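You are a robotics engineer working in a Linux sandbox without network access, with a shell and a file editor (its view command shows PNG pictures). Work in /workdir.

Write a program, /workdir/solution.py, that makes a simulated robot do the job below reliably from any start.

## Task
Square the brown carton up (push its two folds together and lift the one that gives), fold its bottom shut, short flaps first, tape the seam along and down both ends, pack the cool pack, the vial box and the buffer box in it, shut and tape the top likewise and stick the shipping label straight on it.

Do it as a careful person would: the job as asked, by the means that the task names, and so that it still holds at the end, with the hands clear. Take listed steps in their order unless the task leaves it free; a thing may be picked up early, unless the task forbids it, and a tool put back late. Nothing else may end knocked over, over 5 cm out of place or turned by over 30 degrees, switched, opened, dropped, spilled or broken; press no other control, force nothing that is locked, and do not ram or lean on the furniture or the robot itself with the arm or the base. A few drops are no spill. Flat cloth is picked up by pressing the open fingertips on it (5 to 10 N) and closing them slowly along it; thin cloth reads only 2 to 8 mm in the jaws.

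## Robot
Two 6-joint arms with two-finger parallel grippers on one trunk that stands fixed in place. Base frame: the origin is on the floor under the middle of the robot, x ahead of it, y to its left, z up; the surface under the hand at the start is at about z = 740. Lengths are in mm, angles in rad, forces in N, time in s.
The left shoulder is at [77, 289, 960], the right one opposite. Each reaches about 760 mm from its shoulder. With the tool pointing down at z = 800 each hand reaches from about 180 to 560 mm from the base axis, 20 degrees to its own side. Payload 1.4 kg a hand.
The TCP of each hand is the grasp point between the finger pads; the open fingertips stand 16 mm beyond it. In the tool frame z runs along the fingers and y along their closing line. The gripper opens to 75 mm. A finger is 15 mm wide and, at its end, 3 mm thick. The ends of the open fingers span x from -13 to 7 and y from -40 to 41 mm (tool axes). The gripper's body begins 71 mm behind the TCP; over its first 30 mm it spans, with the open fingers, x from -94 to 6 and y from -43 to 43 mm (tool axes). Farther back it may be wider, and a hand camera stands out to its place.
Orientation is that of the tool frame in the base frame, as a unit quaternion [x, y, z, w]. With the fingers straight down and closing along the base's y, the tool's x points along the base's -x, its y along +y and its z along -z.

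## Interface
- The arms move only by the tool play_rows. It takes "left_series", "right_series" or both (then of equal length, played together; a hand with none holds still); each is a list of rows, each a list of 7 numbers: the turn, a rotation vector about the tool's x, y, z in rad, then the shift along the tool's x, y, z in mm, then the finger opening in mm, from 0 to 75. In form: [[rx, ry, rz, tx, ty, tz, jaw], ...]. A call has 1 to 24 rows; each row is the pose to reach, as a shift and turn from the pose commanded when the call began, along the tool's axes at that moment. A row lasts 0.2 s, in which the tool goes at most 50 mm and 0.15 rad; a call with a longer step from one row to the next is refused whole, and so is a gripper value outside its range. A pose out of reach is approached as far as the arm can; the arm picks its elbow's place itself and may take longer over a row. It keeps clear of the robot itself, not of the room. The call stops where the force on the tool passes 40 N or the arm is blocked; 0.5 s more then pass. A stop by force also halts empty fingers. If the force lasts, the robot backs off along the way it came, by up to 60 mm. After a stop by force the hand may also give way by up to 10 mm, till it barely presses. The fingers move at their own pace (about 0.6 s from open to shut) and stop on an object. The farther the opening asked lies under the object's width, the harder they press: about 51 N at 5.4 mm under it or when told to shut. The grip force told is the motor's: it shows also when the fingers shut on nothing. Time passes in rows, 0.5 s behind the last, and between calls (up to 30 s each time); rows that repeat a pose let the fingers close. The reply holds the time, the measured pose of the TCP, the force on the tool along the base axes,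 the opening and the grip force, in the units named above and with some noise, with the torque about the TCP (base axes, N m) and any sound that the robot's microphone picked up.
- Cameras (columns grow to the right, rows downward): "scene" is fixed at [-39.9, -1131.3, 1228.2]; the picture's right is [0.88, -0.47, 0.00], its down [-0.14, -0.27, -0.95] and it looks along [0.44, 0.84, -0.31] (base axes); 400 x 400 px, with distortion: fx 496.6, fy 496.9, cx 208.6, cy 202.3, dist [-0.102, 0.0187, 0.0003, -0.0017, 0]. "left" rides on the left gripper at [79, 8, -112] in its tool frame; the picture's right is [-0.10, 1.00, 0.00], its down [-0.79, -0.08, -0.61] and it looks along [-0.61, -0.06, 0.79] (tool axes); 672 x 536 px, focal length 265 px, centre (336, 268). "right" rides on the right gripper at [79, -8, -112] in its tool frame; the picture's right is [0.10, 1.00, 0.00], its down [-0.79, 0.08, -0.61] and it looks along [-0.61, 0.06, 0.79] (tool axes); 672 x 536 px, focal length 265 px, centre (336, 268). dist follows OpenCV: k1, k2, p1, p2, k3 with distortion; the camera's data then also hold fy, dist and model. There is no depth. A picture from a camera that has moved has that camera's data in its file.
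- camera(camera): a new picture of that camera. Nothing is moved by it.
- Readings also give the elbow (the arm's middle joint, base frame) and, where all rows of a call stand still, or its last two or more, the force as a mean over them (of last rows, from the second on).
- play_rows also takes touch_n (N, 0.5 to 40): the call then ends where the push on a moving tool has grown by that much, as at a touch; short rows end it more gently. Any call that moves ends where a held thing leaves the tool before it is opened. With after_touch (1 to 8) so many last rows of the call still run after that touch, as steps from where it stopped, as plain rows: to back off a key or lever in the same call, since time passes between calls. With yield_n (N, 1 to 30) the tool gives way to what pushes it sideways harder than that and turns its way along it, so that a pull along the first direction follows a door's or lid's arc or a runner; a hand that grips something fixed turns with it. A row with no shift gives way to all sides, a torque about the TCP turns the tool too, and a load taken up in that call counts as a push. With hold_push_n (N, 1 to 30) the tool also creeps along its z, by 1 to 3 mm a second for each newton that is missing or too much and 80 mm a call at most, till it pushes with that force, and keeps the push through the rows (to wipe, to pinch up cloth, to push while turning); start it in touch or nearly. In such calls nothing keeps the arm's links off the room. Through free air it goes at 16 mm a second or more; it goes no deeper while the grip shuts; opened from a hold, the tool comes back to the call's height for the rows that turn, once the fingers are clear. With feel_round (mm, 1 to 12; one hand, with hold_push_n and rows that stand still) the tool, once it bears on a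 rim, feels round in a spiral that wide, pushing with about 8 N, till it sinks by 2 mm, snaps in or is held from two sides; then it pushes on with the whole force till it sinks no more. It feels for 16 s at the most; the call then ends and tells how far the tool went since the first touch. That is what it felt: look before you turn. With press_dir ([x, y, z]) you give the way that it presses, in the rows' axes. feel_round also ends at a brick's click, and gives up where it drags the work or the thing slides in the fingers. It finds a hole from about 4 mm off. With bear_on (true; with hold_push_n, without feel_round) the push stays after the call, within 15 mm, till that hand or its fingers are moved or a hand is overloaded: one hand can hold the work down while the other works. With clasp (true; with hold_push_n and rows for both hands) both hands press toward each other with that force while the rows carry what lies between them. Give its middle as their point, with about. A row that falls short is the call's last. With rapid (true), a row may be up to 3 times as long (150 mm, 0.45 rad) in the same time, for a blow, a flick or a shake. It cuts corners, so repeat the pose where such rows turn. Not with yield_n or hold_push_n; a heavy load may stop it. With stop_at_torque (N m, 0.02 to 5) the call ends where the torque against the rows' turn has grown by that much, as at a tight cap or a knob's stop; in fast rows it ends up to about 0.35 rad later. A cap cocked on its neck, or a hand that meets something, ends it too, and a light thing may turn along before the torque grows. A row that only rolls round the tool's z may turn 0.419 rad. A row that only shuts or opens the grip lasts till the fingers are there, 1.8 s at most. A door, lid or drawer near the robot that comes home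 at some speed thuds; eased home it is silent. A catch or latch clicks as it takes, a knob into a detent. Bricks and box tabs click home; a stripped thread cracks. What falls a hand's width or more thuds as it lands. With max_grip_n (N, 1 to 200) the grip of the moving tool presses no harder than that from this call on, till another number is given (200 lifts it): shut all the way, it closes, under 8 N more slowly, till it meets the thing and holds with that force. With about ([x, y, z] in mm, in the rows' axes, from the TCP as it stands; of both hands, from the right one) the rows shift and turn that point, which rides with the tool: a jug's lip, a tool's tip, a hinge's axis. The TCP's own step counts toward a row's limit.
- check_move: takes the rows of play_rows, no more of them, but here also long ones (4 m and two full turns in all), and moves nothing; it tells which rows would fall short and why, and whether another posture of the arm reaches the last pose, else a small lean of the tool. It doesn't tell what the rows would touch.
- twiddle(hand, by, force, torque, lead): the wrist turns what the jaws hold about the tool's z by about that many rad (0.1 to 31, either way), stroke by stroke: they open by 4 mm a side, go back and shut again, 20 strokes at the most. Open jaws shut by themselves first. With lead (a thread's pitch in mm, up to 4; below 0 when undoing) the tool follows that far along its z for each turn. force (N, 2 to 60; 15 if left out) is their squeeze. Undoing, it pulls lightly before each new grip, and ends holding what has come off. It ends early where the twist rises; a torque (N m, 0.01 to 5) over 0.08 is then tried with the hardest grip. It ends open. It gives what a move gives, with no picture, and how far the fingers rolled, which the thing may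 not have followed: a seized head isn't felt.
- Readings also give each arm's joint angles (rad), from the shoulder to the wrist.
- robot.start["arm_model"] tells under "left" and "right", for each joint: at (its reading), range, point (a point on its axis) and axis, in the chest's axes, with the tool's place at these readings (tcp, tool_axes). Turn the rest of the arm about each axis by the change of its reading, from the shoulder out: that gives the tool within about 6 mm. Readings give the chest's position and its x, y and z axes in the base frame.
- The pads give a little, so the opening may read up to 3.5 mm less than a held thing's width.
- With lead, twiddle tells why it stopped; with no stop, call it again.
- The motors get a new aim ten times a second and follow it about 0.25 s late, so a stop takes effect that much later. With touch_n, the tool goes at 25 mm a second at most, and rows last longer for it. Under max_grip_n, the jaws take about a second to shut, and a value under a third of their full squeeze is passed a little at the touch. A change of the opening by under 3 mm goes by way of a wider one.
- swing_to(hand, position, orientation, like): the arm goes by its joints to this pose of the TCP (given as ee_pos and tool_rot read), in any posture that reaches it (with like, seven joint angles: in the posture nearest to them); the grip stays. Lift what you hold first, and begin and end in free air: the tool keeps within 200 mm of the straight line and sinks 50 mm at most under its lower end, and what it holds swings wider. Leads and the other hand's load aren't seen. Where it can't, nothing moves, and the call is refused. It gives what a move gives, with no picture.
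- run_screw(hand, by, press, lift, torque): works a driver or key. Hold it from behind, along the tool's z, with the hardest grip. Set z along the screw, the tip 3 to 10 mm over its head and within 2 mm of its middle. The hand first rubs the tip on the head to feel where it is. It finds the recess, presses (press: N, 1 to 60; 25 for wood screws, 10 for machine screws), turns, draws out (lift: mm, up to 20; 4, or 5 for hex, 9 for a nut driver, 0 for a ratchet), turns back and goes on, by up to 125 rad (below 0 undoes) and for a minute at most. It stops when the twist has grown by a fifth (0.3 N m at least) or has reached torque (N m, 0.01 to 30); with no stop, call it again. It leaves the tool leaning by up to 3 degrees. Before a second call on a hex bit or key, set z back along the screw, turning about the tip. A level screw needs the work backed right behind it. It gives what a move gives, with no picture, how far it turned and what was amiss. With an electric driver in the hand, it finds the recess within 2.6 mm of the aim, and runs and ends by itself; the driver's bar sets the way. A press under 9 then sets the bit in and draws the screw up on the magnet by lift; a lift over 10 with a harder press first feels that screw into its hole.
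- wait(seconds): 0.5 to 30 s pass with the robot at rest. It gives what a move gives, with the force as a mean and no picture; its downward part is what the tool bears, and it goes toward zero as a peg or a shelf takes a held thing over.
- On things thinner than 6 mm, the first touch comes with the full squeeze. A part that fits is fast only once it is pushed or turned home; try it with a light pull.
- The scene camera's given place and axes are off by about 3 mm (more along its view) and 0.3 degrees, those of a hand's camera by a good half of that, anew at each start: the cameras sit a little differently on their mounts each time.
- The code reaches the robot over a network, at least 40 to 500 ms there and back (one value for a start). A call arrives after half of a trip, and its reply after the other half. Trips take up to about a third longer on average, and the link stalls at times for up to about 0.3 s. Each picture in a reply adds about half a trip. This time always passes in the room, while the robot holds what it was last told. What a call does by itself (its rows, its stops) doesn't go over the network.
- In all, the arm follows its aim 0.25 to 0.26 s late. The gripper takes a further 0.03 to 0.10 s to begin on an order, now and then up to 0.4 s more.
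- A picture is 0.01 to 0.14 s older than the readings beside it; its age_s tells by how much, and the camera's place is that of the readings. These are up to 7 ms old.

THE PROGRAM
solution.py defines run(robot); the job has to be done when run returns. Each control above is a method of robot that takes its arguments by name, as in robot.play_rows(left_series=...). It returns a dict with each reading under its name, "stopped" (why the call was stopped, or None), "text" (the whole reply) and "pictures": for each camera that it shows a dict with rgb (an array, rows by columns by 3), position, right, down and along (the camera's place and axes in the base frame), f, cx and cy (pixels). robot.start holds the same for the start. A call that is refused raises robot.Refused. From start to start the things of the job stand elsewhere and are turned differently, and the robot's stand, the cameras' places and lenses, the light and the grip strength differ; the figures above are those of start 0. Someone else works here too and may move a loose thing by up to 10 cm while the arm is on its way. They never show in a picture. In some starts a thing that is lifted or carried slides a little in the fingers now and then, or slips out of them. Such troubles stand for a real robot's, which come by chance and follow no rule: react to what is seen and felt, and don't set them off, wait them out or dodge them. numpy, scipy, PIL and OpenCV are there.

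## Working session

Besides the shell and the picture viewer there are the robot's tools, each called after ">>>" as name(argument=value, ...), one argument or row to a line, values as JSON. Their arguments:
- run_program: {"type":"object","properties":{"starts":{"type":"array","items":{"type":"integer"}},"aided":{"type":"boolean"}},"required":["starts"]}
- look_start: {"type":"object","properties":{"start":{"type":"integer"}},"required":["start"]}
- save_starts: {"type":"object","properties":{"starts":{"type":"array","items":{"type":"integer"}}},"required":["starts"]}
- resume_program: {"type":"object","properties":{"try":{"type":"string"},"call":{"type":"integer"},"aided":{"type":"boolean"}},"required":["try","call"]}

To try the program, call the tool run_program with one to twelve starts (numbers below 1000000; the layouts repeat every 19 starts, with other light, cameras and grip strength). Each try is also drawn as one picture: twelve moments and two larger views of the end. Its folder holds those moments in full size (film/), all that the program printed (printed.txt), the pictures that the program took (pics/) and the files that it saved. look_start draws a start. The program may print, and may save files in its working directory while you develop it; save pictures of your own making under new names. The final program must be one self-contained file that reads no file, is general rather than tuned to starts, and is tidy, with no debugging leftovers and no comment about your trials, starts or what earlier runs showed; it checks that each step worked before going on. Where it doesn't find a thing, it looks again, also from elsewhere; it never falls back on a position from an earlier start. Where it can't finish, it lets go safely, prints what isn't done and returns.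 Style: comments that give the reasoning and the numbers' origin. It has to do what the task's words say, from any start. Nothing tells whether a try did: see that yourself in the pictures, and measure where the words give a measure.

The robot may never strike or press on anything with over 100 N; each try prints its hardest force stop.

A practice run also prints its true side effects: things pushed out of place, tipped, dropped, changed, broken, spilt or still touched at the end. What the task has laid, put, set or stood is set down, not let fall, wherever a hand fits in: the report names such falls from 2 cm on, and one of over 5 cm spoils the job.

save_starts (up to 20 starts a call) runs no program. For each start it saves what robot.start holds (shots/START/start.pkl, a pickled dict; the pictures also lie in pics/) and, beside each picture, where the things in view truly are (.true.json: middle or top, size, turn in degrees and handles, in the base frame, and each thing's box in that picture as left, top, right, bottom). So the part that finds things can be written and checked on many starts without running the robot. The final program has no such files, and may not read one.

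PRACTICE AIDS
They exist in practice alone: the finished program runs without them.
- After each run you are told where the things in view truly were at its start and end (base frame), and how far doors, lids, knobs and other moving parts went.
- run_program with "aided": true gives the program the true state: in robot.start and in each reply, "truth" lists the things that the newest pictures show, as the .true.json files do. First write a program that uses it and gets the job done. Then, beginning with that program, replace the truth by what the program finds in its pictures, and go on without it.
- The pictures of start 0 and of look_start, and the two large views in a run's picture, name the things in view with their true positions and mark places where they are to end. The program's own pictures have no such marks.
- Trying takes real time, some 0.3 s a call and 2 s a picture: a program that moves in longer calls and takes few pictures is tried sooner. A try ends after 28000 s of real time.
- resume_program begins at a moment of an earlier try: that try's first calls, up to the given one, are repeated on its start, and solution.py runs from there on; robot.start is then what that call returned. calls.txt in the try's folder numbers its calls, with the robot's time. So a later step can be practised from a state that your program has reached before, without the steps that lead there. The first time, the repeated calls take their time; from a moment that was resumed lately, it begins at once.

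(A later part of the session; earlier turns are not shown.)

```bash
cd /workdir; cat src/c_sight.py src/d_shapes.py
```

```text
# ------------------------------------------------------------------ pictures

WIDE, HIGH = 672, 536
CENTRE = vec(WIDE - 1, HIGH - 1) / 2


def least(*images):
    return functools.reduce(np.minimum, images)


# Colours as r = log(red / green), b = log(blue / green) and v = log(green), less those of the
# bare table in the same camera, which takes out the light's cast. Cardboard is at r, b =
# (0.18, -0.22), tape (0.38, -0.65), the gun's red (1.0, 0), the cool pack (-0.55, 0.52), the
# buffer box (0.08, -0.6), the vial box's stripe (0.3, 0.65), white and grey (-0.03, 0.08).
COLOURS = {
    'card': (lambda r, b, v: least((r - b - 0.1) / 0.2, (b + 4 * r + 0.05) / 0.3, (0.1 - b) / 0.2), (1, 0, -1)),
    'tape': (lambda r, b, v: least((r - b - 0.42) / 0.2, (-b - 0.2) / 0.15, (r - 0.15) / 0.1), (1, 0, -1.5)),
    'red': (lambda r, b, v: least((r + 0.7 * b - 0.15) / 0.3, (r - b - 0.1) / 0.3), (0.5, -1, 0.5)),
    'blue': (lambda r, b, v: least((b - r - 0.3) / 0.4, (-r - 0.05) / 0.2), (-1, 0, 1)),
    'yellow': (lambda r, b, v: least((-b - 0.2) / 0.2, (-b - 3 * r - 0.02) / 0.15), (-1, 2, -1)),
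    'yellow or dark': (lambda r, b, v: np.maximum(least((-b - 0.2) / 0.2, (-b - 3 * r - 0.02) / 0.15),
                                                  least((-v - 0.9) / 0.3, (0.15 - r) / 0.1, (r + 0.25) / 0.1)), (0, 0, -1)),
    'purple': (lambda r, b, v: least((b - 0.22) / 0.2, (r - 0.02) / 0.1), (0.5, -1, 0.5)),
    'white': (lambda r, b, v: least((b - r - 0.02) / 0.07, (r + 0.25) / 0.1), (-1, 0, 1)),
    'paper': (lambda r, b, v: least((b - r - 0.02) / 0.07, (v + 0.8) / 0.4), (-0.6, 0, 1)),
    'table': (lambda r, b, v: least((0.09 - np.abs(r - b - 0.02)) / 0.04, (v + 1.3) / 0.3), (1, 0, -1)),
    'smooth': (lambda r, b, v: (0.035 - cv2.dilate(np.abs(cv2.GaussianBlur(v, (0, 0), 1) - cv2.GaussianBlur(v, (0, 0), 3)),
                                                   np.ones((9, 9)))) / 0.015, (0, 0, 0)),
}


class View:
    """A hand camera's picture. Its pose is worked out from the arm's readings anew each time,
    so that it gains from a later calibration."""

    def __init__(self, body, arm, picture):
        self.arm, self.rgb, self.f = arm, np.asarray(picture['rgb']), float(picture['f'])
        u, _, v = np.linalg.svd(np.column_stack([picture['right'], picture['down'], picture['along']]))
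        self.q = inverse(arm.hand, Pose(picture['position'], u @ v) @ MOUNT[arm.hand].inv())
        self.lean, self.weight = arm.lean.copy(), arm.weight(self.q)
        self.tones = {}
        self.update()
        self.hidden = self.robot_mask(body)

    def update(self):
        self.tool = self.arm.errors.tool(self.q, self.lean, self.weight)
        self.pose = self.tool @ self.arm.errors.mount()

    def project(self, points, pose=None):
        pose = pose or self.pose
        local = (points - pose.p) @ pose.R
        return local[..., :2] / np.maximum(local[..., 2:], 5) * self.f + CENTRE

    def depth(self, points):
        return (points - self.pose.p) @ self.pose.R[:, 2]

    def rays(self, pixels):
        return unit(np.c_[(pixels - CENTRE) / self.f, np.ones(len(pixels))])

    def robot_mask(self, body):
        mask = np.zeros((HIGH, WIDE), np.uint8)
        jaw = self.arm.width
        parts = [finger_corners(jaw, -1), finger_corners(jaw, 1), corners((-94, -45, -101), (3, 45, -72))]
        parts += [corners((-92, -jaw / 2 - 26, -78), (0, jaw / 2 + 26, -68)), corners((-80, -34, -160), (-6, 34, -100))]
        for part in parts:
            cv2.fillConvexPoly(mask, cv2.convexHull(self.project(self.tool @ part).astype(np.int32)), 1)
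        other = body.arms[OTHER[self.arm.hand]]
        balls = np.vstack([arm_balls(other, other.q), link_balls(self.arm.hand, self.q)[:-5]])
        balls = balls[self.depth(balls[:, :3]) > balls[:, 3] + 20]
        for ball, (u, v) in zip(balls, self.project(balls[:, :3])):
            size = self.f * max(ball[3], 14) * np.linalg.norm(ball[:3] - self.pose.p) / self.depth(ball[:3]) ** 2
            cv2.circle(mask, (int(u), int(v)), int(size), 1, -1)
        return cv2.dilate(mask, np.ones((9, 9))) > 0

    def tone(self, name):
        """Two images of a colour: how sure each pixel is to have it (0 to 255), and a contrast that
        is linear in the light, so that its steepest fall lies truly on the outline."""
        if name not in self.tones:
            if len(self.tones) > 2:
                self.tones.clear()      # to spare memory
            red, green, blue = (cv2.GaussianBlur(np.float32(plane), (0, 0), 0.7) / float(white) + float(6 / white)
                                for plane, white in zip(cv2.split(self.rgb), self.arm.white))
            sure, mix = COLOURS[name]
            self.tones[name] = (np.uint8(255 * np.clip(sure(np.log(red / green), np.log(blue / green), np.log(green)), 0, 1)),
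                                np.int16(2000 * (mix[0] * red + mix[1] * green + mix[2] * blue)))
        return self.tones[name]

    def sample(self, image, grid):
        """The image's values at the points of a plane's grid, and whether each of them is in sight."""
        local = self.pose.R.T @ np.column_stack([grid[0, 1] - grid[0, 0], grid[1, 0] - grid[0, 0], grid[0, 0] - self.pose.p])
        lens, size = np.array([[self.f, 0, CENTRE[0]], [0, self.f, CENTRE[1]], [0, 0, 1]]), grid.shape[1::-1]
        values, free = (cv2.warpPerspective(source, lens @ local, size, flags=cv2.WARP_INVERSE_MAP | cv2.INTER_LINEAR)
                        for source in (image, np.uint8(~self.hidden)))
        return values, (free > 0) & (np.add.outer(np.arange(size[1]) * local[2, 1] + local[2, 2], np.arange(size[0]) * local[2, 0]) > 20)


def snap_view(body, arm):
    return View(body, arm, body.robot.camera(camera=arm.hand)['pictures'][arm.hand])


def aimed(arm, eye, target, roll=0.0, pixel=(336, 140)):
    """The tool pose with the camera at `eye` and the target at a pixel that the fingers leave free."""
    mount = arm.errors.mount()
    ray = mount.R @ unit((pixel[0] - 336, pixel[1] - 268, 265))
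    sight = unit(np.subtract(target, eye))
    R = rot(sight * roll) @ axes(sight, -Z - 0.2 * X) @ axes(ray, X).T
    return Pose(eye - R @ mount.p, R)


def survey_poses(body, arm):
    """Views of the middle and of this arm's side of the table, with the joints spread as far
    as can be, since the calibration learns each joint's error from its changes."""
    chance = np.random.default_rng(0)
    chosen = []
    spots = [(420, -20)] * 6 + [(500, 60)] * 3 + [(440, 220)] * 2 + [(470, 360)] * 3 + [(380, 500)] * 2
    for x, y in spots:
        target, options = vec(x, y * SIDE[arm.hand], TABLE), []
        while len(options) < 14:
            eye = target + chance.uniform((-250, -280, 200), (60, 280, 360))
            pose = aimed(arm, eye, target, chance.uniform(-2, 2), chance.uniform((290, 110), (380, 170)))
            q = arm.joints(pose)
            # With the upper arm leaning far back, the elbow would meet the robot's own body.
            if joint_room(q) > 0.2 and q[1] > -0.6 and clearance(body, arm, q, OPEN) > 30:
                options.append((min([np.linalg.norm(q - other) for other, _ in chosen], default=0), q, pose))
        chosen.append(max(options, key=lambda option: option[0])[1:])
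    tour, here = [], arm.goal
    while chosen:
        here, pose = chosen.pop(int(np.argmin([np.abs(q - here).max() for q, _ in chosen])))
        tour.append(pose)
    return tour


def plane(frame, low, high, step=2.0):
    """A grid of points in a frame's xy plane."""
    x, y = np.meshgrid(np.arange(low[0], high[0], step), np.arange(low[1], high[1], step), indexing='ij')
    return frame @ np.dstack([x, y, np.zeros_like(x)])


def whole_table(height=0.0):
    return plane(Pose((0, 0, TABLE + height)), (130, -760), (800, 720))


def vote(views, colour, grid):
    """At each point of a grid, the share of the views that show the colour there (0 where none
    sees it). Near views count more."""
    total, count = np.zeros((2,) + grid.shape[:2], np.float32)
    for view in views:
        sure, seen = view.sample(view.tone(colour)[0], grid)
        down, along = (np.float32(((line - view.pose.p) ** 2).sum(axis=1)) for line in (grid[:, 0], grid[0]))
        weight = seen / np.add.outer(down - down[0], along)
        total, count = total + sure * weight, count + weight
    return total / 255 / np.maximum(count, 1e-12)


def balance(arm, views):
    """Takes the table's colour in this camera from the brightest of what lies before the robot."""
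    grid = plane(Pose((0, 0, TABLE)), (280, -500), (520, 280), 6)
    samples = [view.sample(view.rgb, grid) for view in views if view.arm is arm]
    light = np.vstack([colours[seen] for colours, seen in samples]) + 6.0
    low, high = np.percentile(light[:, 2], (65, 92))
    light = light[(light[:, 2] >= low) & (light[:, 2] <= high)]
    arm.white = np.median(light / light[:, 1:2], axis=0) * np.median(light[:, 1])


# -------------------------------------------------------------------- shapes

class Shape:
    """Convex solids of one colour whose place follows from the parameters x: x, y, yaw, the
    height over the nominal one, and any more that a kind of shape adds."""
    colour = 'card'
    enough = 0.6    # the share of its outline that has to be found
    blocks = None, []       # the bounds, and the parameters for which they were worked out

    def __init__(self, frame, *more):
        self.x = np.r_[frame.p[:2], frame.yaw, 0.0, more]
        self.spread = np.r_[30, 30, 0.3, 0.3, [0.3] * len(more)]
        self.support = 0.0      # the share of its outline that the last fit found in the pictures

    @property
    def frame(self):
        return Pose((*self.x[:2], TABLE + self.x[3]), rz(self.x[2]))

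    def parts(self):
        raise NotImplementedError

    def solids(self):
        frame = self.frame
        return [frame @ part for part in self.parts()]

    def slopes(self):
        """The derivatives of the solids' corners by each parameter."""
        here, other, slopes = np.vstack(self.solids()), copy.copy(self), []
        for step in np.eye(len(self.x)) / 1000:
            other.x = self.x + step
            slopes.append(1000 * (np.vstack(other.solids()) - here))
        return np.array(slopes)

    def bounds(self):
        """The room that it takes up, as the arguments of Blocks in its own frame."""
        points = np.vstack(self.parts())
        return [(points.min(axis=0), points.max(axis=0))]

    def gaps(self, balls):
        if not np.array_equal(self.x, self.blocks[0]):
            self.blocks = self.x.copy(), [Block(self.frame, *bound) for bound in self.bounds()]
        return np.min([block.gaps(balls) for block in self.blocks[1]], axis=0)

    def gap(self, balls):
        return self.gaps(balls).min()

    def balls(self):
        return np.vstack([Block(Pose(), *bound).balls() for bound in self.bounds()])

    def moved(self, frame):
        other = copy.copy(self)
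        other.x = np.r_[frame.p[:2], frame.yaw, frame.p[2] - TABLE, self.x[4:]]
        return other


# The carton: 220 x 150 x 101 mm inside, of 3.5 mm board. Its long flaps hinge 50.7 mm from the
# middle plane and its short ones 47 mm, so that they lie under the long ones; all are 76 mm long.
LONG, SHORT, BOARD, FLAP = 110.0, 75.0, 3.5, 75.8
LONG_HINGE, SHORT_HINGE = 50.7, 47.0
LEFT_FOLD, RIGHT_FOLD = 111.5, -261.5


class Flat(Shape):
    """The flat carton. Its frame lies under the long wall that rests on the table, with y
    toward the fold at that wall's end."""

    @property
    def middle(self):
        return self.frame @ Pose((0, -SHORT, 0))

    def parts(self):
        def panel(half, a, b):      # a, b: y and middle height of its two ends
            return np.array([(x, y, z + up) for x in (-half, half) for y, z in (a, b) for up in (-1.75, 1.75)])
        wall, long_end, short_end = LONG_HINGE, LONG_HINGE + FLAP, SHORT_HINGE + FLAP
        return [panel(wall, (LEFT_FOLD, 3.5), (-40, 10.6)), panel(wall, (-40, 10.6), (RIGHT_FOLD, 9)),
                panel(long_end, (107, 1.75), (-107, 1.75)), panel(long_end, (-43, 10.6), (-257, 10.6)),
                panel(short_end, (107, 5.3), (-37, 10.4)), panel(short_end, (-113, 1.9), (-257, 7))]


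class Box(Shape):
    """The squared carton, with y along it. More parameters: its skew, and the angles of the
    upper left, right, near and far flaps (0 upright, pi / 2 shut). It stands on its open lower
    flaps ('stilts'), on a shut end ('upright'), or lies on a long wall with the upper end
    toward the robot ('lying') or, with the far end shut, likewise ('lying shut')."""

    def __init__(self, frame, stance, flaps=(0, 0, 0, 0)):
        super().__init__(frame, 0.0, *flaps)
        self.stance = stance
        self.spread[4:] = 0.1, 0.15, 0.15, 0.15, 0.15

    def with_flaps(self, flaps):
        box = self.moved(self.frame)
        box.x[5:] = flaps
        return box

    def skewed(self, skew):
        """The lying carton, leaning by this angle on the same lower wall."""
        box = self.moved(self.frame @ Pose((0, SHORT * (np.sin(skew) - np.sin(self.x[4])), 0)))
        box.x[4] = skew
        return box

    @property
    def middle(self):
        height = {'stilts': LONG_HINGE + FLAP, 'upright': LONG_HINGE + 1.5}.get(self.stance, SHORT * np.cos(self.x[4]) + BOARD)
        return self.frame + height * Z

    @property
    def lid(self):
        """The middle of the upper end, on the face of its shut flaps."""
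        return self.middle + (LONG_HINGE + 3) * Z

    @property
    def shut(self):
        return self.x[7:].min() > rad(72)

    def parts(self):
        u, v = SHORT + BOARD, LONG + BOARD
        parts = [corners((-u, -v, -LONG_HINGE), (u, v, LONG_HINGE - 1))]
        ends = [(1, self.x[5:])] + [(-1, np.zeros(4))] * (self.stance in ('stilts', 'lying'))
        for up, angles in ends:
            for (out, reach, half, hinge), angle in zip(
                    ((Y, LONG, SHORT - 3, SHORT_HINGE), (-Y, LONG, SHORT - 3, SHORT_HINGE),
                     (-X, SHORT, LONG - 3, LONG_HINGE), (X, SHORT, LONG - 3, LONG_HINGE)), angles):
                along, face = up * np.cos(angle) * Z - np.sin(angle) * out, np.cos(angle) * out + up * np.sin(angle) * Z
                basis = np.array([along, face, cross(out, Z)])
                parts.append(reach * out + up * hinge * Z + corners((0, 0, -half), (FLAP, BOARD, half)) @ basis)
        shear = np.array([[np.cos(self.x[4]), 0, 0], [np.sin(self.x[4]), 1, 0], [0, 0, 1]])
        turn = ry(-np.pi / 2) if self.stance.startswith('lying') else np.eye(3)
        return [part @ (turn @ shear).T + (self.middle.p - self.frame.p) for part in parts]


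# Length, width and height as they lie at first; the colour of the outline and the one to search for.
ITEMS = {'cool pack': ((113, 55, 24), 'blue', 'blue'), 'vial box': ((105, 52, 40), 'white', 'purple'),
         'buffer box': ((85, 46, 36), 'yellow or dark', 'yellow')}


class Item(Shape):
    enough, weight, balance = 0.4, 1.0, np.zeros(3)

    def __init__(self, frame, name, size=None):
        super().__init__(frame)
        self.name, self.size, self.colour = name, vec(*(size or ITEMS[name][0])), ITEMS[name][1]
        self.width = self.size[1]

    def parts(self):
        return [corners(self.size * (-0.5, -0.5, 0), self.size * (0.5, 0.5, 1))]

    def bounds(self):
        # The cool pack's cap stands out of one of its ends by 9 mm.
        size = self.size + 18 * (self.size == 113)
        return [(size * (-0.5, -0.5, 0), size * (0.5, 0.5, 1))]


def drum(centre, radius, low, high):
    turn = np.arange(20) * np.pi / 10
    return np.array([(centre[0] + radius * np.cos(a), centre[1] + radius * np.sin(a), z) for a in turn for z in (low, high)])


class Gun(Shape):
    """The red hub and handle of the tape gun as it lies on its side, with x from handle to roller."""
    colour = 'red'
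    name, width = 'tape gun', 22.0
    HUB, ROLLER = vec(37, 8, 54), vec(143, -52, 29)
    weight, balance = 6.0, vec(15, -5, 25)      # N, from the arm's sag under it; and where that acts

    def parts(self):
        return [drum(self.HUB, 37, 53, 54), corners((-152, -27, 13), (-24, -9, 45))]

    def bounds(self):
        return [((37, 8, 0), (37, 8, 58), 55), ((-152, -28, 0), (-24, -7, 45)), ((-45, -25, 0), (0, 25, 5)),
                ((80, -45, 0), (115, 0, 54)), ((115, -64, 0), (155, -28, 54))]


class Label(Shape):
    """The label on its feeder; x runs along it from the end that stands free."""
    colour = 'paper'
    HEIGHT = 75.0

    def parts(self):
        return [corners((-57, -38, self.HEIGHT - 0.1), (57, 38, self.HEIGHT))]

    def bounds(self):
        return [((-34, -60, 0), (86, 60, self.HEIGHT)), ((-57, -38, self.HEIGHT - 3), (0, 38, self.HEIGHT))]


def outline(view, solids):
    """Points on the solids' common outline, each as a blend of two corners, with its outward normal."""
    cover, found, first = np.zeros((HIGH, WIDE), np.uint8), [], 0
    for solid in solids:
        pixels, near = np.clip(view.project(solid), -9000, 9000), view.depth(solid) < 20
        hull = cv2.convexHull(pixels.astype(np.float32), returnPoints=False).ravel()
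        cv2.fillConvexPoly(cover, np.round(pixels[hull] * 8).astype(np.int32), 1, shift=3)
        for a, b in zip(hull, np.roll(hull, -1)):
            count = min(int(np.linalg.norm(pixels[b] - pixels[a]) / 5 + 0.5), 60)
            if count and not (near[a] or near[b]):
                normal = unit(pixels[b] - pixels[a])[::-1] * (1, -1)
                found += [(first + a, first + b, (k + 0.5) / count, *normal) for k in range(count)]
        first += len(solid)
    found = np.reshape(found, (-1, 5))
    blend = np.zeros((len(found), first))
    blend[np.arange(len(found)), found[:, 0].astype(int)] = 1 - found[:, 2]
    blend[np.arange(len(found)), found[:, 1].astype(int)] = found[:, 2]
    pixels, normals = view.project(blend @ np.vstack(solids)), found[:, 3:]
    keep = ((pixels > 4) & (pixels < (WIDE - 5, HIGH - 5))).all(axis=1)
    for out, blocked in ((2.5, cover > 0), (0, view.hidden)):
        column, row = np.round(pixels[keep] + out * normals[keep]).astype(int).T
        keep[keep] = ~blocked[row, column]
    return blend[keep], pixels[keep], normals[keep]


def outline_misses(view, shape, slopes, reach):
    """How far (pixels) the shape's outline lies beyond the colour's edge, where one is within
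    reach; the derivatives of that by the parameters and by the view's turn and shift; and the
    number of outline points in sight."""
    solids = shape.solids()
    blend, pixels, normals = outline(view, solids)
    if not len(pixels):
        return np.zeros(0), np.zeros((0, len(shape.x))), np.zeros((0, 6)), 0
    steps = np.arange(-int(2 * reach) - 5, int(2 * reach) + 6) / 2
    lines = (pixels[:, None] + normals[:, None] * steps[:, None]).astype(np.float32)
    sure, contrast, hidden = (cv2.remap(image, lines, None, cv2.INTER_LINEAR, borderMode=cv2.BORDER_REPLICATE).astype(float)
                              for image in (*view.tone(shape.colour), view.hidden.view(np.uint8)))
    fall = np.maximum(contrast[:, 3:-7] - contrast[:, 7:-3], 0)
    real = (sure[:, :-10] - sure[:, 10:] > 115) & (hidden[:, :-10] + hidden[:, 10:] == 0)
    fall = fall * real
    best = (fall * np.exp(-(steps[5:-5] / reach) ** 2)).argmax(axis=1)
    around = fall * (np.abs(np.arange(fall.shape[1]) - best[:, None]) <= 3)
    around = np.maximum(around - 0.5 * around.max(axis=1, keepdims=True), 0)
    found = around.sum(axis=1) > 0
    miss = -(around[found] @ steps[5:-5]) / around[found].sum(axis=1)

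    points, normals = blend[found] @ np.vstack(solids), normals[found]
    local = (points - view.pose.p) @ view.pose.R
    by_point = np.c_[normals, -(normals * local[:, :2]).sum(axis=1) / local[:, 2]] @ view.pose.R.T * view.f / local[:, 2:]
    by_shape = (by_point * (blend[found] @ slopes)).sum(axis=2).T
    by_view = np.c_[np.cross(by_point, points - view.pose.p) / 1000, -by_point]
    return miss, by_shape, by_view, len(pixels)


def fit(shape, views, reaches=(24, 16, 10, 6, 4, 3, 3)):
    """Moves the shape onto its outline in the views, and notes how much of that it finds. Each
    view may be off by a little of its own: 2 mrad and 0.7 mm."""
    first, count = shape.x.copy(), len(shape.x)
    for reach in reaches:
        normal, gradient = np.diag(shape.spread ** -2.0), (shape.x - first) / shape.spread ** 2
        good, total, by_corner = 0, 0, shape.slopes()
        for view in views:
            miss, by_shape, by_view, seen = outline_misses(view, shape, by_corner, reach)
            weight = 0.5 / (1 + (2.5 * miss / reach) ** 2) / max(1, reach / 4)
            slopes = np.c_[by_shape, by_view]
            both, pull = slopes.T @ (slopes * weight[:, None]), slopes.T @ (weight * miss)
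            share = np.linalg.solve(both[count:, count:] + np.diag([1 / 4] * 3 + [2] * 3), both[count:, :count]).T
            normal += both[:count, :count] - share @ both[count:, :count]
            gradient += pull[:count] - share @ pull[count:]
            good, total = good + (np.abs(miss) < 2.5).sum(), total + seen
        shape.x -= np.linalg.solve(normal, gradient)
    shape.support = good / max(total, 25)
    return shape
```

```bash
cd /workdir; cat src/f_finding.py src/g_looking.py src/h_handling.py
```

```text
# ------------------------------------------------------------ finding things

def patches(mask, points, smallest):
    """The connected patches of a mask with at least so many mm², the largest first, as xy points."""
    labels, count = ndimage.label(mask)
    cell = np.linalg.norm(points[1, 0] - points[0, 0]) ** 2
    sizes = np.bincount(labels.ravel(), minlength=count + 1)[1:] * cell
    return [points[labels == k + 1][:, :2] for k in np.argsort(-sizes) if sizes[k] >= smallest]


def oblong(patch):
    """The frame (x along it) and the sides of the least rectangle round a patch."""
    centre, sides, angle = cv2.minAreaRect(patch.astype(np.float32))
    return Pose((*centre, TABLE), rz(rad(angle + 90 * (sides[1] > sides[0])))), sorted(sides, reverse=True)


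def closed(mask, cells):
    return cv2.morphologyEx(mask.astype(np.uint8), cv2.MORPH_CLOSE, np.ones((cells, cells))) > 0


def nearest(views, point, count):
    """The views that show a point best."""
    def merit(view):
        seen = view.sample(view.rgb, plane(Pose(point), (-60, -60), (61, 61), 30))[1].mean()
        sight = view.pose.p - point
        return seen * sight[2] / np.linalg.norm(sight) ** 2
    return sorted(views, key=merit, reverse=True)[:count]


def best_fit(guesses, views, least_support, **options):
    shapes = [fit(guess, nearest(views, guess.frame.p, 5), **options) for guess in guesses]
    return max((shape for shape in shapes if shape.support >= least_support), key=lambda shape: shape.support, default=None)


def find_flat(views):
    grid = whole_table(8)
    mask = cv2.morphologyEx(np.uint8(vote(views, 'card', grid) > 0.55), cv2.MORPH_OPEN, np.ones((9, 9))) > 0
    for patch in patches(mask, grid, 30000)[:1]:
        # Things that touch it may spoil the patch, so lay its known size over that at all angles.
        cells = patch[::7]
        def cover(yaw):
            local = cells @ rz(yaw)[:2, :2]
            middle = np.median(local, axis=0)
            return (np.abs(local - middle) < (125, 185)).all(axis=1).sum(), rz(yaw)[:2, :2] @ middle
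        yaw = max(rad(np.arange(-90, 90)), key=lambda yaw: cover(yaw)[0])
        middle = Pose((*cover(yaw)[1], TABLE), rz(yaw))
        flat = best_fit([Flat(middle @ Pose((0, 75, 0)))], views, 0.35)
        if flat is None:
            return None
        # The slits between the upper flaps lie 35 mm off the middle, toward the left fold.
        middle = flat.frame @ Pose((0, -75, 12))
        def slit(frame):
            grid = plane(frame, (-120, 23), (121, 48), 1)
            shade = [view.sample(view.rgb[..., 0], grid) for view in nearest(views, frame.p, 6)]
            rows = np.vstack([light[seen.all(axis=1) & (np.abs(np.arange(-120, 121)) > 56)] for light, seen in shade]) + 1.0
            return np.mean(1 - rows[:, 8:17].min(axis=1) / np.median(rows, axis=1)) if len(rows) else 0
        middle = max((middle, middle @ Pose(R=rz(np.pi))), key=slit)
        return fit(Flat(middle @ Pose((0, 75, 0))), nearest(views, middle.p, 8), (6, 4, 3))
    return None


def find_item(name, views, faces=1):
    """The item as it lay at first or, after a fall, on any of its three faces; or None."""
    (length, width, height), _, colour = ITEMS[name]
    grid = whole_table(height)
    mask = closed(vote(views, colour, grid) > 0.5, 5)
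    best = None
    for patch in patches(mask, grid, 250 if colour == 'purple' else 900)[:2]:
        frame, _ = oblong(patch)
        # The vial box is found by its stripe, which runs along one edge.
        shifts = (-21, 21) if colour == 'purple' else (0,)
        for size in ((length, width, height), (length, height, width), (width, height, length))[:faces]:
            guesses = [Item(frame @ Pose((0, shift, 0)), name, size) for shift in shifts]
            item = best_fit(guesses, views, 0.3, reaches=(14, 10, 7, 5, 4, 3))
            if item and (best is None or item.support > best.support + 0.12):
                best = item
    return best


def find_gun(views):
    grid = whole_table(45)
    red = patches(vote(views, 'red', grid) > 0.5, grid, 900)[:4]
    guesses = []
    for hub, handle in itertools.permutations(red, 2):
        way = hub.mean(axis=0) - handle.mean(axis=0)
        if 80 < np.linalg.norm(way) < 170 and oblong(handle)[1][0] / oblong(handle)[1][1] > oblong(hub)[1][0] / oblong(hub)[1][1]:
            turn = rz(np.arctan2(way[1], way[0]) - np.arctan2(26, 125))
            guesses.append(Gun(Pose(np.r_[hub.mean(axis=0), TABLE] - turn @ Gun.HUB, turn)))
    return best_fit(guesses, views, 0.4)


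def find_label(views):
    """White paper of the label's size, with none round it."""
    grid = whole_table(Label.HEIGHT)
    paper = np.float32(vote(views, 'paper', grid))
    x, y = np.meshgrid(*[np.arange(-90, 91, 2.0)] * 2, indexing='ij')
    options = []
    for yaw in rad(np.arange(-60, 61, 5)):
        along, across = np.abs(np.cos(yaw) * x + np.sin(yaw) * y), np.abs(np.cos(yaw) * y - np.sin(yaw) * x)
        inner = (along < 57) & (across < 38)
        rim = (along < 72) & (across < 53) & ~inner
        score = cv2.filter2D(paper, -1, np.float32(inner / inner.sum() - rim / rim.sum()), borderType=cv2.BORDER_REPLICATE)
        at = np.unravel_index(score.argmax(), score.shape)
        options.append((score[at], Pose(grid[at], rz(yaw))))
    score, frame = max(options, key=lambda option: option[0])
    return best_fit([Label(frame)], views, Label.enough, reaches=(8, 6, 4, 3, 3)) if score > 0.5 else None


def find_box(views, stance, flaps):
    """The squared carton, from the patch that all views see as cardboard a little over the table."""
    grid = whole_table(40)
    mask = cv2.morphologyEx(np.uint8(vote(views, 'card', grid) > 0.8), cv2.MORPH_OPEN, np.ones((15, 15))) > 0
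    guesses = [Box(Pose((*np.median(patch, axis=0), TABLE), rz(yaw)), stance, flaps)
               for patch in patches(mask, grid, 12000)[:2] for yaw in rad(np.arange(-75, 90, 30))]
    return best_fit(guesses, views, 0.5, reaches=(40, 30, 24, 16, 10, 6, 4, 3))


def find_leaflet(views, pairs):
    """The leaning plane that holds the most of the matched spots behind the work."""
    pairs = pairs[np.abs(ray_misses(views, pairs)[0]) < 1.5]
    places, turns = np.array([view.pose.p for view in views]), np.array([view.pose.R for view in views])
    i, j = pairs[:, :2].astype(int).T
    a, b = np.einsum('nij,nj->ni', turns[i], pairs[:, 2:5]), np.einsum('nij,nj->ni', turns[j], pairs[:, 5:])
    normal = np.cross(a, b)
    square = (normal ** 2).sum(axis=1)
    spots = (places[i] + a * ((np.cross(places[j] - places[i], b) * normal).sum(axis=1) / (square + 1e-9))[:, None])[square > 0.04]
    spots = spots[((spots > (450, -600, TABLE + 15)) & (spots < (950, 600, TABLE + 290))).all(axis=1)]
    best = 40, None
    for turn in (rz(yaw) @ ry(lean) for yaw in rad(np.arange(-40, 41)) for lean in rad(np.arange(14, 38, 2))):
        counts = np.histogram(spots @ turn[:, 0], np.arange(-300, 900, 3))[0]
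        counts = counts[1:] + counts[:-1]
        best = max(best, (counts.max(), (turn, 3 * counts.argmax() - 297)), key=lambda option: option[0])
    if best[1] is None:
        return None
    turn, depth = best[1]
    local = spots @ turn
    across = np.percentile(local[np.abs(local[:, 0] - depth) < 4, 1], (1, 99))
    # It is 420 mm wide and 300 mm long up its slope, and its foot stands out by 10 mm.
    foot = turn @ (depth, across.mean(), (TABLE - turn[2, 0] * depth) / turn[2, 2])
    half = max(210, 420 - np.ptp(across) / 2 - 20)
    return Block(Pose(foot, turn), (-10, -half, -100), (150, half, 305))


class Ground:
    """Where things may be put: the table, where it is bare or only the job's things stand on it."""

    def __init__(self, views, things):
        self.grid = whole_table()
        cells = np.c_[self.grid.reshape(-1, 3), np.zeros(self.grid[..., 0].size)]
        taken = np.min([thing.gaps(cells) for thing in things], axis=0).reshape(self.grid.shape[:2]) < 25
        bare = cv2.morphologyEx(np.uint8(vote(views, 'table', self.grid) > 0.3), cv2.MORPH_OPEN, np.ones((5, 5))) > 0
        labels, _ = ndimage.label(bare | taken)
        bare &= labels == np.bincount(labels[labels > 0]).argmax()
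        table = np.zeros(bare.shape, np.uint8)
        cv2.fillConvexPoly(table, cv2.convexHull(cv2.findNonZero(np.uint8(bare))), 1)
        # Whatever else stands there shows edges from all sides, even if it has the table's colour.
        free = (table > 0) & closed(taken | bare & (vote(views, 'smooth', self.grid) > 0.12), 7)
        labels, _ = ndimage.label(~free)
        free |= (np.bincount(labels.ravel()) < 150)[labels]
        self.room = self.distances(free)

    @staticmethod
    def distances(free):
        return 2 * cv2.distanceTransform(np.pad(np.uint8(free), 1), cv2.DIST_L2, cv2.DIST_MASK_PRECISE)[1:-1, 1:-1]

    def cells(self, balls):
        return (balls[..., :2] - self.grid[0, 0, :2]) / 2

    def room_among(self, balls, height):
        """For each cell, the distance to the nearest of these balls below a height."""
        taken, over = np.zeros(self.room.shape, np.uint8), np.maximum(balls[:, 2] - TABLE - height, 0)
        for (row, column), radius, rise in zip(np.round(self.cells(balls)).astype(int), balls[:, 3], over):
            if rise <= radius:
                cv2.circle(taken, (int(column), int(row)), int(np.sqrt(radius ** 2 - rise ** 2) / 2), 1, -1)
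        return self.distances(~closed(taken, 13))

    def gaps(self, balls, room=None):
        return ndimage.map_coordinates(self.room if room is None else room, np.moveaxis(self.cells(balls), -1, 0), order=0)

    def gap(self, balls):
        return self.gaps(balls).min()


# ------------------------------------------------------------- looking again

def vantage(body, arm, target, eye):
    """A free pose, well within reach, from which the camera sees the target from about there."""
    options = []
    for back in (0, 40, 90, 150):
        place = eye + back * unit(arm_base(arm.hand) + (220, 0, 130) - eye)
        for roll in rad(np.arange(-105, 106, 15)):
            pose = aimed(arm, place, target, roll)
            q = arm.joints(pose)
            if joint_room(q) > 0.15 and q[1] > -0.6:
                options.append((min(joint_room(q), 0.5) - 0.1 * abs(roll) - back / 200, pose, q))
    for _, pose, q in sorted(options, key=lambda option: -option[0]):
        if clearance(body, arm, q, OPEN, alone=not body.arms[OTHER[arm.hand]].busy) > 20:
            return pose
    return None


def look(body, sights):
    """Pictures by the hands' cameras ({arm: (target, eye)}), as far as the arms get there."""
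    poses = {arm: vantage(body, arm, vec(*target), vec(*eye)) for arm, (target, eye) in sights.items()}
    poses = {arm: pose for arm, pose in poses.items() if pose}
    together = len(poses) == 2 and arms_gap({arm: arm.reach(pose) for arm, pose in poses.items()}) > 45
    views = []
    for group in [poses] if together else [{arm: pose} for arm, pose in poses.items()]:
        travel(body, group, OPEN)
        views += [snap_view(body, arm) for arm in group]
    return views


def look_round(body, point, distance, arms):
    """Pictures of a point from two sides, by these arms or the nearer of them."""
    views = []
    arms = [arm for arm in arms if point[1] * arm.side > -130] or arms[:1]
    for turn in (0.5, -0.4)[:3 - len(arms)]:
        ways = {arm: rz(-turn * arm.side) @ unit((arm_base(arm.hand) - point) * (1, 1, 0)) for arm in arms}
        views += look(body, {arm: (point, point + distance * unit(0.55 * way + Z)) for arm, way in ways.items()})
    return views


def find(name, views, faces=1):
    finders = {'carton': find_flat, Gun.name: find_gun, 'label': find_label}
    return finders[name](views) if name in finders else find_item(name, views, faces)


def search(body, name, near, arms, faces=1):
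    """Looks for a thing round a point, and then over the whole table."""
    places = [near] + [vec(430, y, TABLE) for y in sorted((-450, -150, 150, 380), key=lambda y: abs(y - near[1]))]
    for place in places:
        views = look_round(body, place, 330, arms)
        thing = find(name, views, faces) if views else None
        if thing:
            return thing
    raise Failed(f'the {name} is not to be seen')


def refind(body, name, views, arms):
    """Measures a thing anew in these views. If it has been moved, these arms search for it."""
    old = body.things[name]
    thing = fit(old.moved(old.frame), views)
    if thing.support < thing.enough:
        thing = search(body, name, old.frame.p, arms, 3 if name in ITEMS else 1)
    body.things[name] = thing
    return thing


def confirm(body, name, *arms):
    """A last look from where the hands wait: someone may have moved the thing since it was measured."""
    thing = body.things[name]
    seen = fit(thing.moved(thing.frame), [snap_view(body, arm) for arm in arms], (24, 16, 10, 6, 4, 3))
    if seen.support < 0.3 or seen.frame.gap(thing.frame)[0] > 14:
        raise Moved(f'the {name} is not where it was')


SHUT = (np.pi / 2,) * 4


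def view_box(body, arms, second=False):
    """Pictures of the whole carton from above its ends, or else from above its near corners."""
    box = body.things['carton']
    foot, height = box.frame.p, np.vstack(box.parts())[:, 2].max()
    x, y = (-190, 200) if second else (0, 270)
    return look(body, {arm: (foot + height / 4 * Z, foot + (x, y * arm.side, 280 + 0.42 * height)) for arm in arms})


def measure(body, *guesses):
    """Looks at the squared carton with the free hands and takes the guess that fits best, or
    searches for it in these stances. Returns it and the pictures."""
    body.things['carton'], views = guesses[0], []
    for second in (False, True):
        views += view_box(body, [arm for arm in body.both if not arm.busy], second)
        box = max((fit(guess.moved(guess.frame), views) for guess in guesses), key=lambda box: box.support)
        if box.support > 0.85 and len(views) > 1:
            break
    if box.support < box.enough:
        found = [find_box(views, guess.stance, guess.x[5:]) for guess in guesses]
        box = max([box] + [other for other in found if other], key=lambda box: box.support)
    if box.support < 0.5:
        raise Failed('the carton does not stand as it should')
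    if abs(wrap(box.x[2])) > np.pi / 2 and not box.stance.startswith('lying'):
        box.x = box.x[[0, 1, 2, 3, 4, 6, 5, 8, 7]] + np.pi * np.eye(9)[2]     # the same, told from its other end
    box.x[2] = wrap(box.x[2])
    body.things['carton'] = box
    return box, views


# ------------------------------------------------------ picking and putting

def free_arms(body, arm):
    """This arm, and the other one unless that holds or presses on something."""
    other = body.arms[OTHER[arm.hand]]
    return [arm] + [other] * (not other.busy)


def pick(body, name, arm, grip, jaw=OPEN, force=200):
    """Lifts a thing by a grip (the tool's pose in its frame), after a last look from above it.
    Returns False, with the hand clear, if the thing is no longer where the grip was planned."""
    planned = body.things[name]
    travel(body, {arm: arm.eased(planned.frame @ grip + 100 * Z)}, jaw)
    thing = refind(body, name, [snap_view(body, arm)], free_arms(body, arm))
    if max(thing.frame.gap(planned.frame) / vec(15, 0.2)) > 1 or thing.width != planned.width:
        return False
    pose = thing.frame @ grip
    body.move({arm: [arm.eased(pose + 50 * Z, 0.03)]}, jaws={arm: jaw})
    body.settle(arm)
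    body.move({arm: [pose]}, 12)
    body.settle(arm, tries=2)
    body.fingers(arm, 0, 5, max_grip_n=force)
    if abs(arm.width - thing.width) > 6:
        body.fingers(arm, jaw, max_grip_n=200)
        body.move({arm: [arm.eased(pose + 100 * Z)]})
        return False
    # The fingers have centred the thing between them.
    grasp = arm.pose.inv() @ thing.frame
    arm.hold(body.things.pop(name), grasp + Y * (grip.inv().p[1] - grasp.p[1]))
    body.move({arm: [pose + 3 * Z, arm.eased(pose + 24 * Z, 0.03)]}, 7)
    body.move({arm: [arm.eased(pose + 70 * Z)]}, 20)
    check_hold(arm)
    return True


def check_hold(arm):
    if arm.width < arm.thing.width - 8:
        raise Failed(f'the {arm.thing.name} has slipped out')


def put(body, arm, frame, jaw=OPEN):
    """Sets the held thing down at a frame on the table and draws the hand up."""
    pose = arm.carrying(frame)
    travel(body, {arm: arm.eased(pose + 70 * Z)})
    body.move({arm: [arm.eased(pose + 25 * Z, 0.03)]}, 20)
    body.settle(arm, within=2, tries=2)
    body.move({arm: [pose - Z]}, 6)
    check_hold(arm)
    body.things[arm.thing.name] = arm.thing.moved(frame)
    arm.hold()
    body.fingers(arm, 0, 2)     # the table takes the weight over before the fingers open
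    body.fingers(arm, jaw, 4, max_grip_n=200)
    body.move({arm: [arm.eased(pose + 50 * Z, 0.03), arm.eased(pose + 100 * Z)]})


def slide_rows(poses, way, press, pull):
    """Rows that bring fingertips down on something, draw it along and come up again."""
    first, last, down = poses[0], poses[-1], -press * Z
    return ([(first + up * Z, share * down) for up, share in ((6, 0), (1, 0.2), (0, 0.6), (0, 1), (0, 1))]
            + [(pose, down + pull * way) for pose in poses[1:] + [last] * 2]
            + [(last + up * Z, share * down) for up, share in ((0, 1), (0, 0.4), (12, 0), (30, 0))])


def slide(body, name, ways, press, pull, jaw):
    """Draws a thing along under the fingertips ({arm: poses}). They hold on card about twice as
    well as that does on the table."""
    travel(body, {arm: arm.eased(poses[0] + 60 * Z) for arm, poses in ways.items()}, jaw)
    confirm(body, name, *ways)
    body.move({arm: [poses[0] + 14 * Z] for arm, poses in ways.items()}, 15)
    body.settle(*ways)
    body.press({arm: (TIP, slide_rows(poses, unit(poses[-1].p - poses[0].p), press, pull)) for arm, poses in ways.items()})
    body.move({arm: [arm.eased(poses[-1] + 70 * Z)] for arm, poses in ways.items()})


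def back_off(body, arm):
    """Lets up any pressure and draws a hand back along its fingers and up, as far as it gets."""
    for way in (-25 * arm.meant.R[:, 2] + 10 * Z, 50 * Z, 50 * Z):
        try:
            body.move({arm: [arm.eased(arm.meant + way)]}, 15)
        except Failed:
            pass


def let_go(body):
    """After a failure: gets both hands clear and empty. A thing still held goes back where it
    was taken from, and one that has slipped out is looked for."""
    for arm in body.both:
        if clearance(body, arm, arm.goal) < 25 or arm.push.any():
            back_off(body, arm)
    for arm in body.both:
        thing = arm.thing
        if thing and arm.width > thing.width - 8:
            put(body, arm, thing.frame)
        elif thing:
            under = arm.pose @ arm.grasp
            arm.hold()
            body.things[thing.name] = thing.moved(Pose((*under.p[:2], TABLE), rz(under.yaw)))
            body.fingers(arm, OPEN, max_grip_n=200)
    rest(body, *body.both)
```

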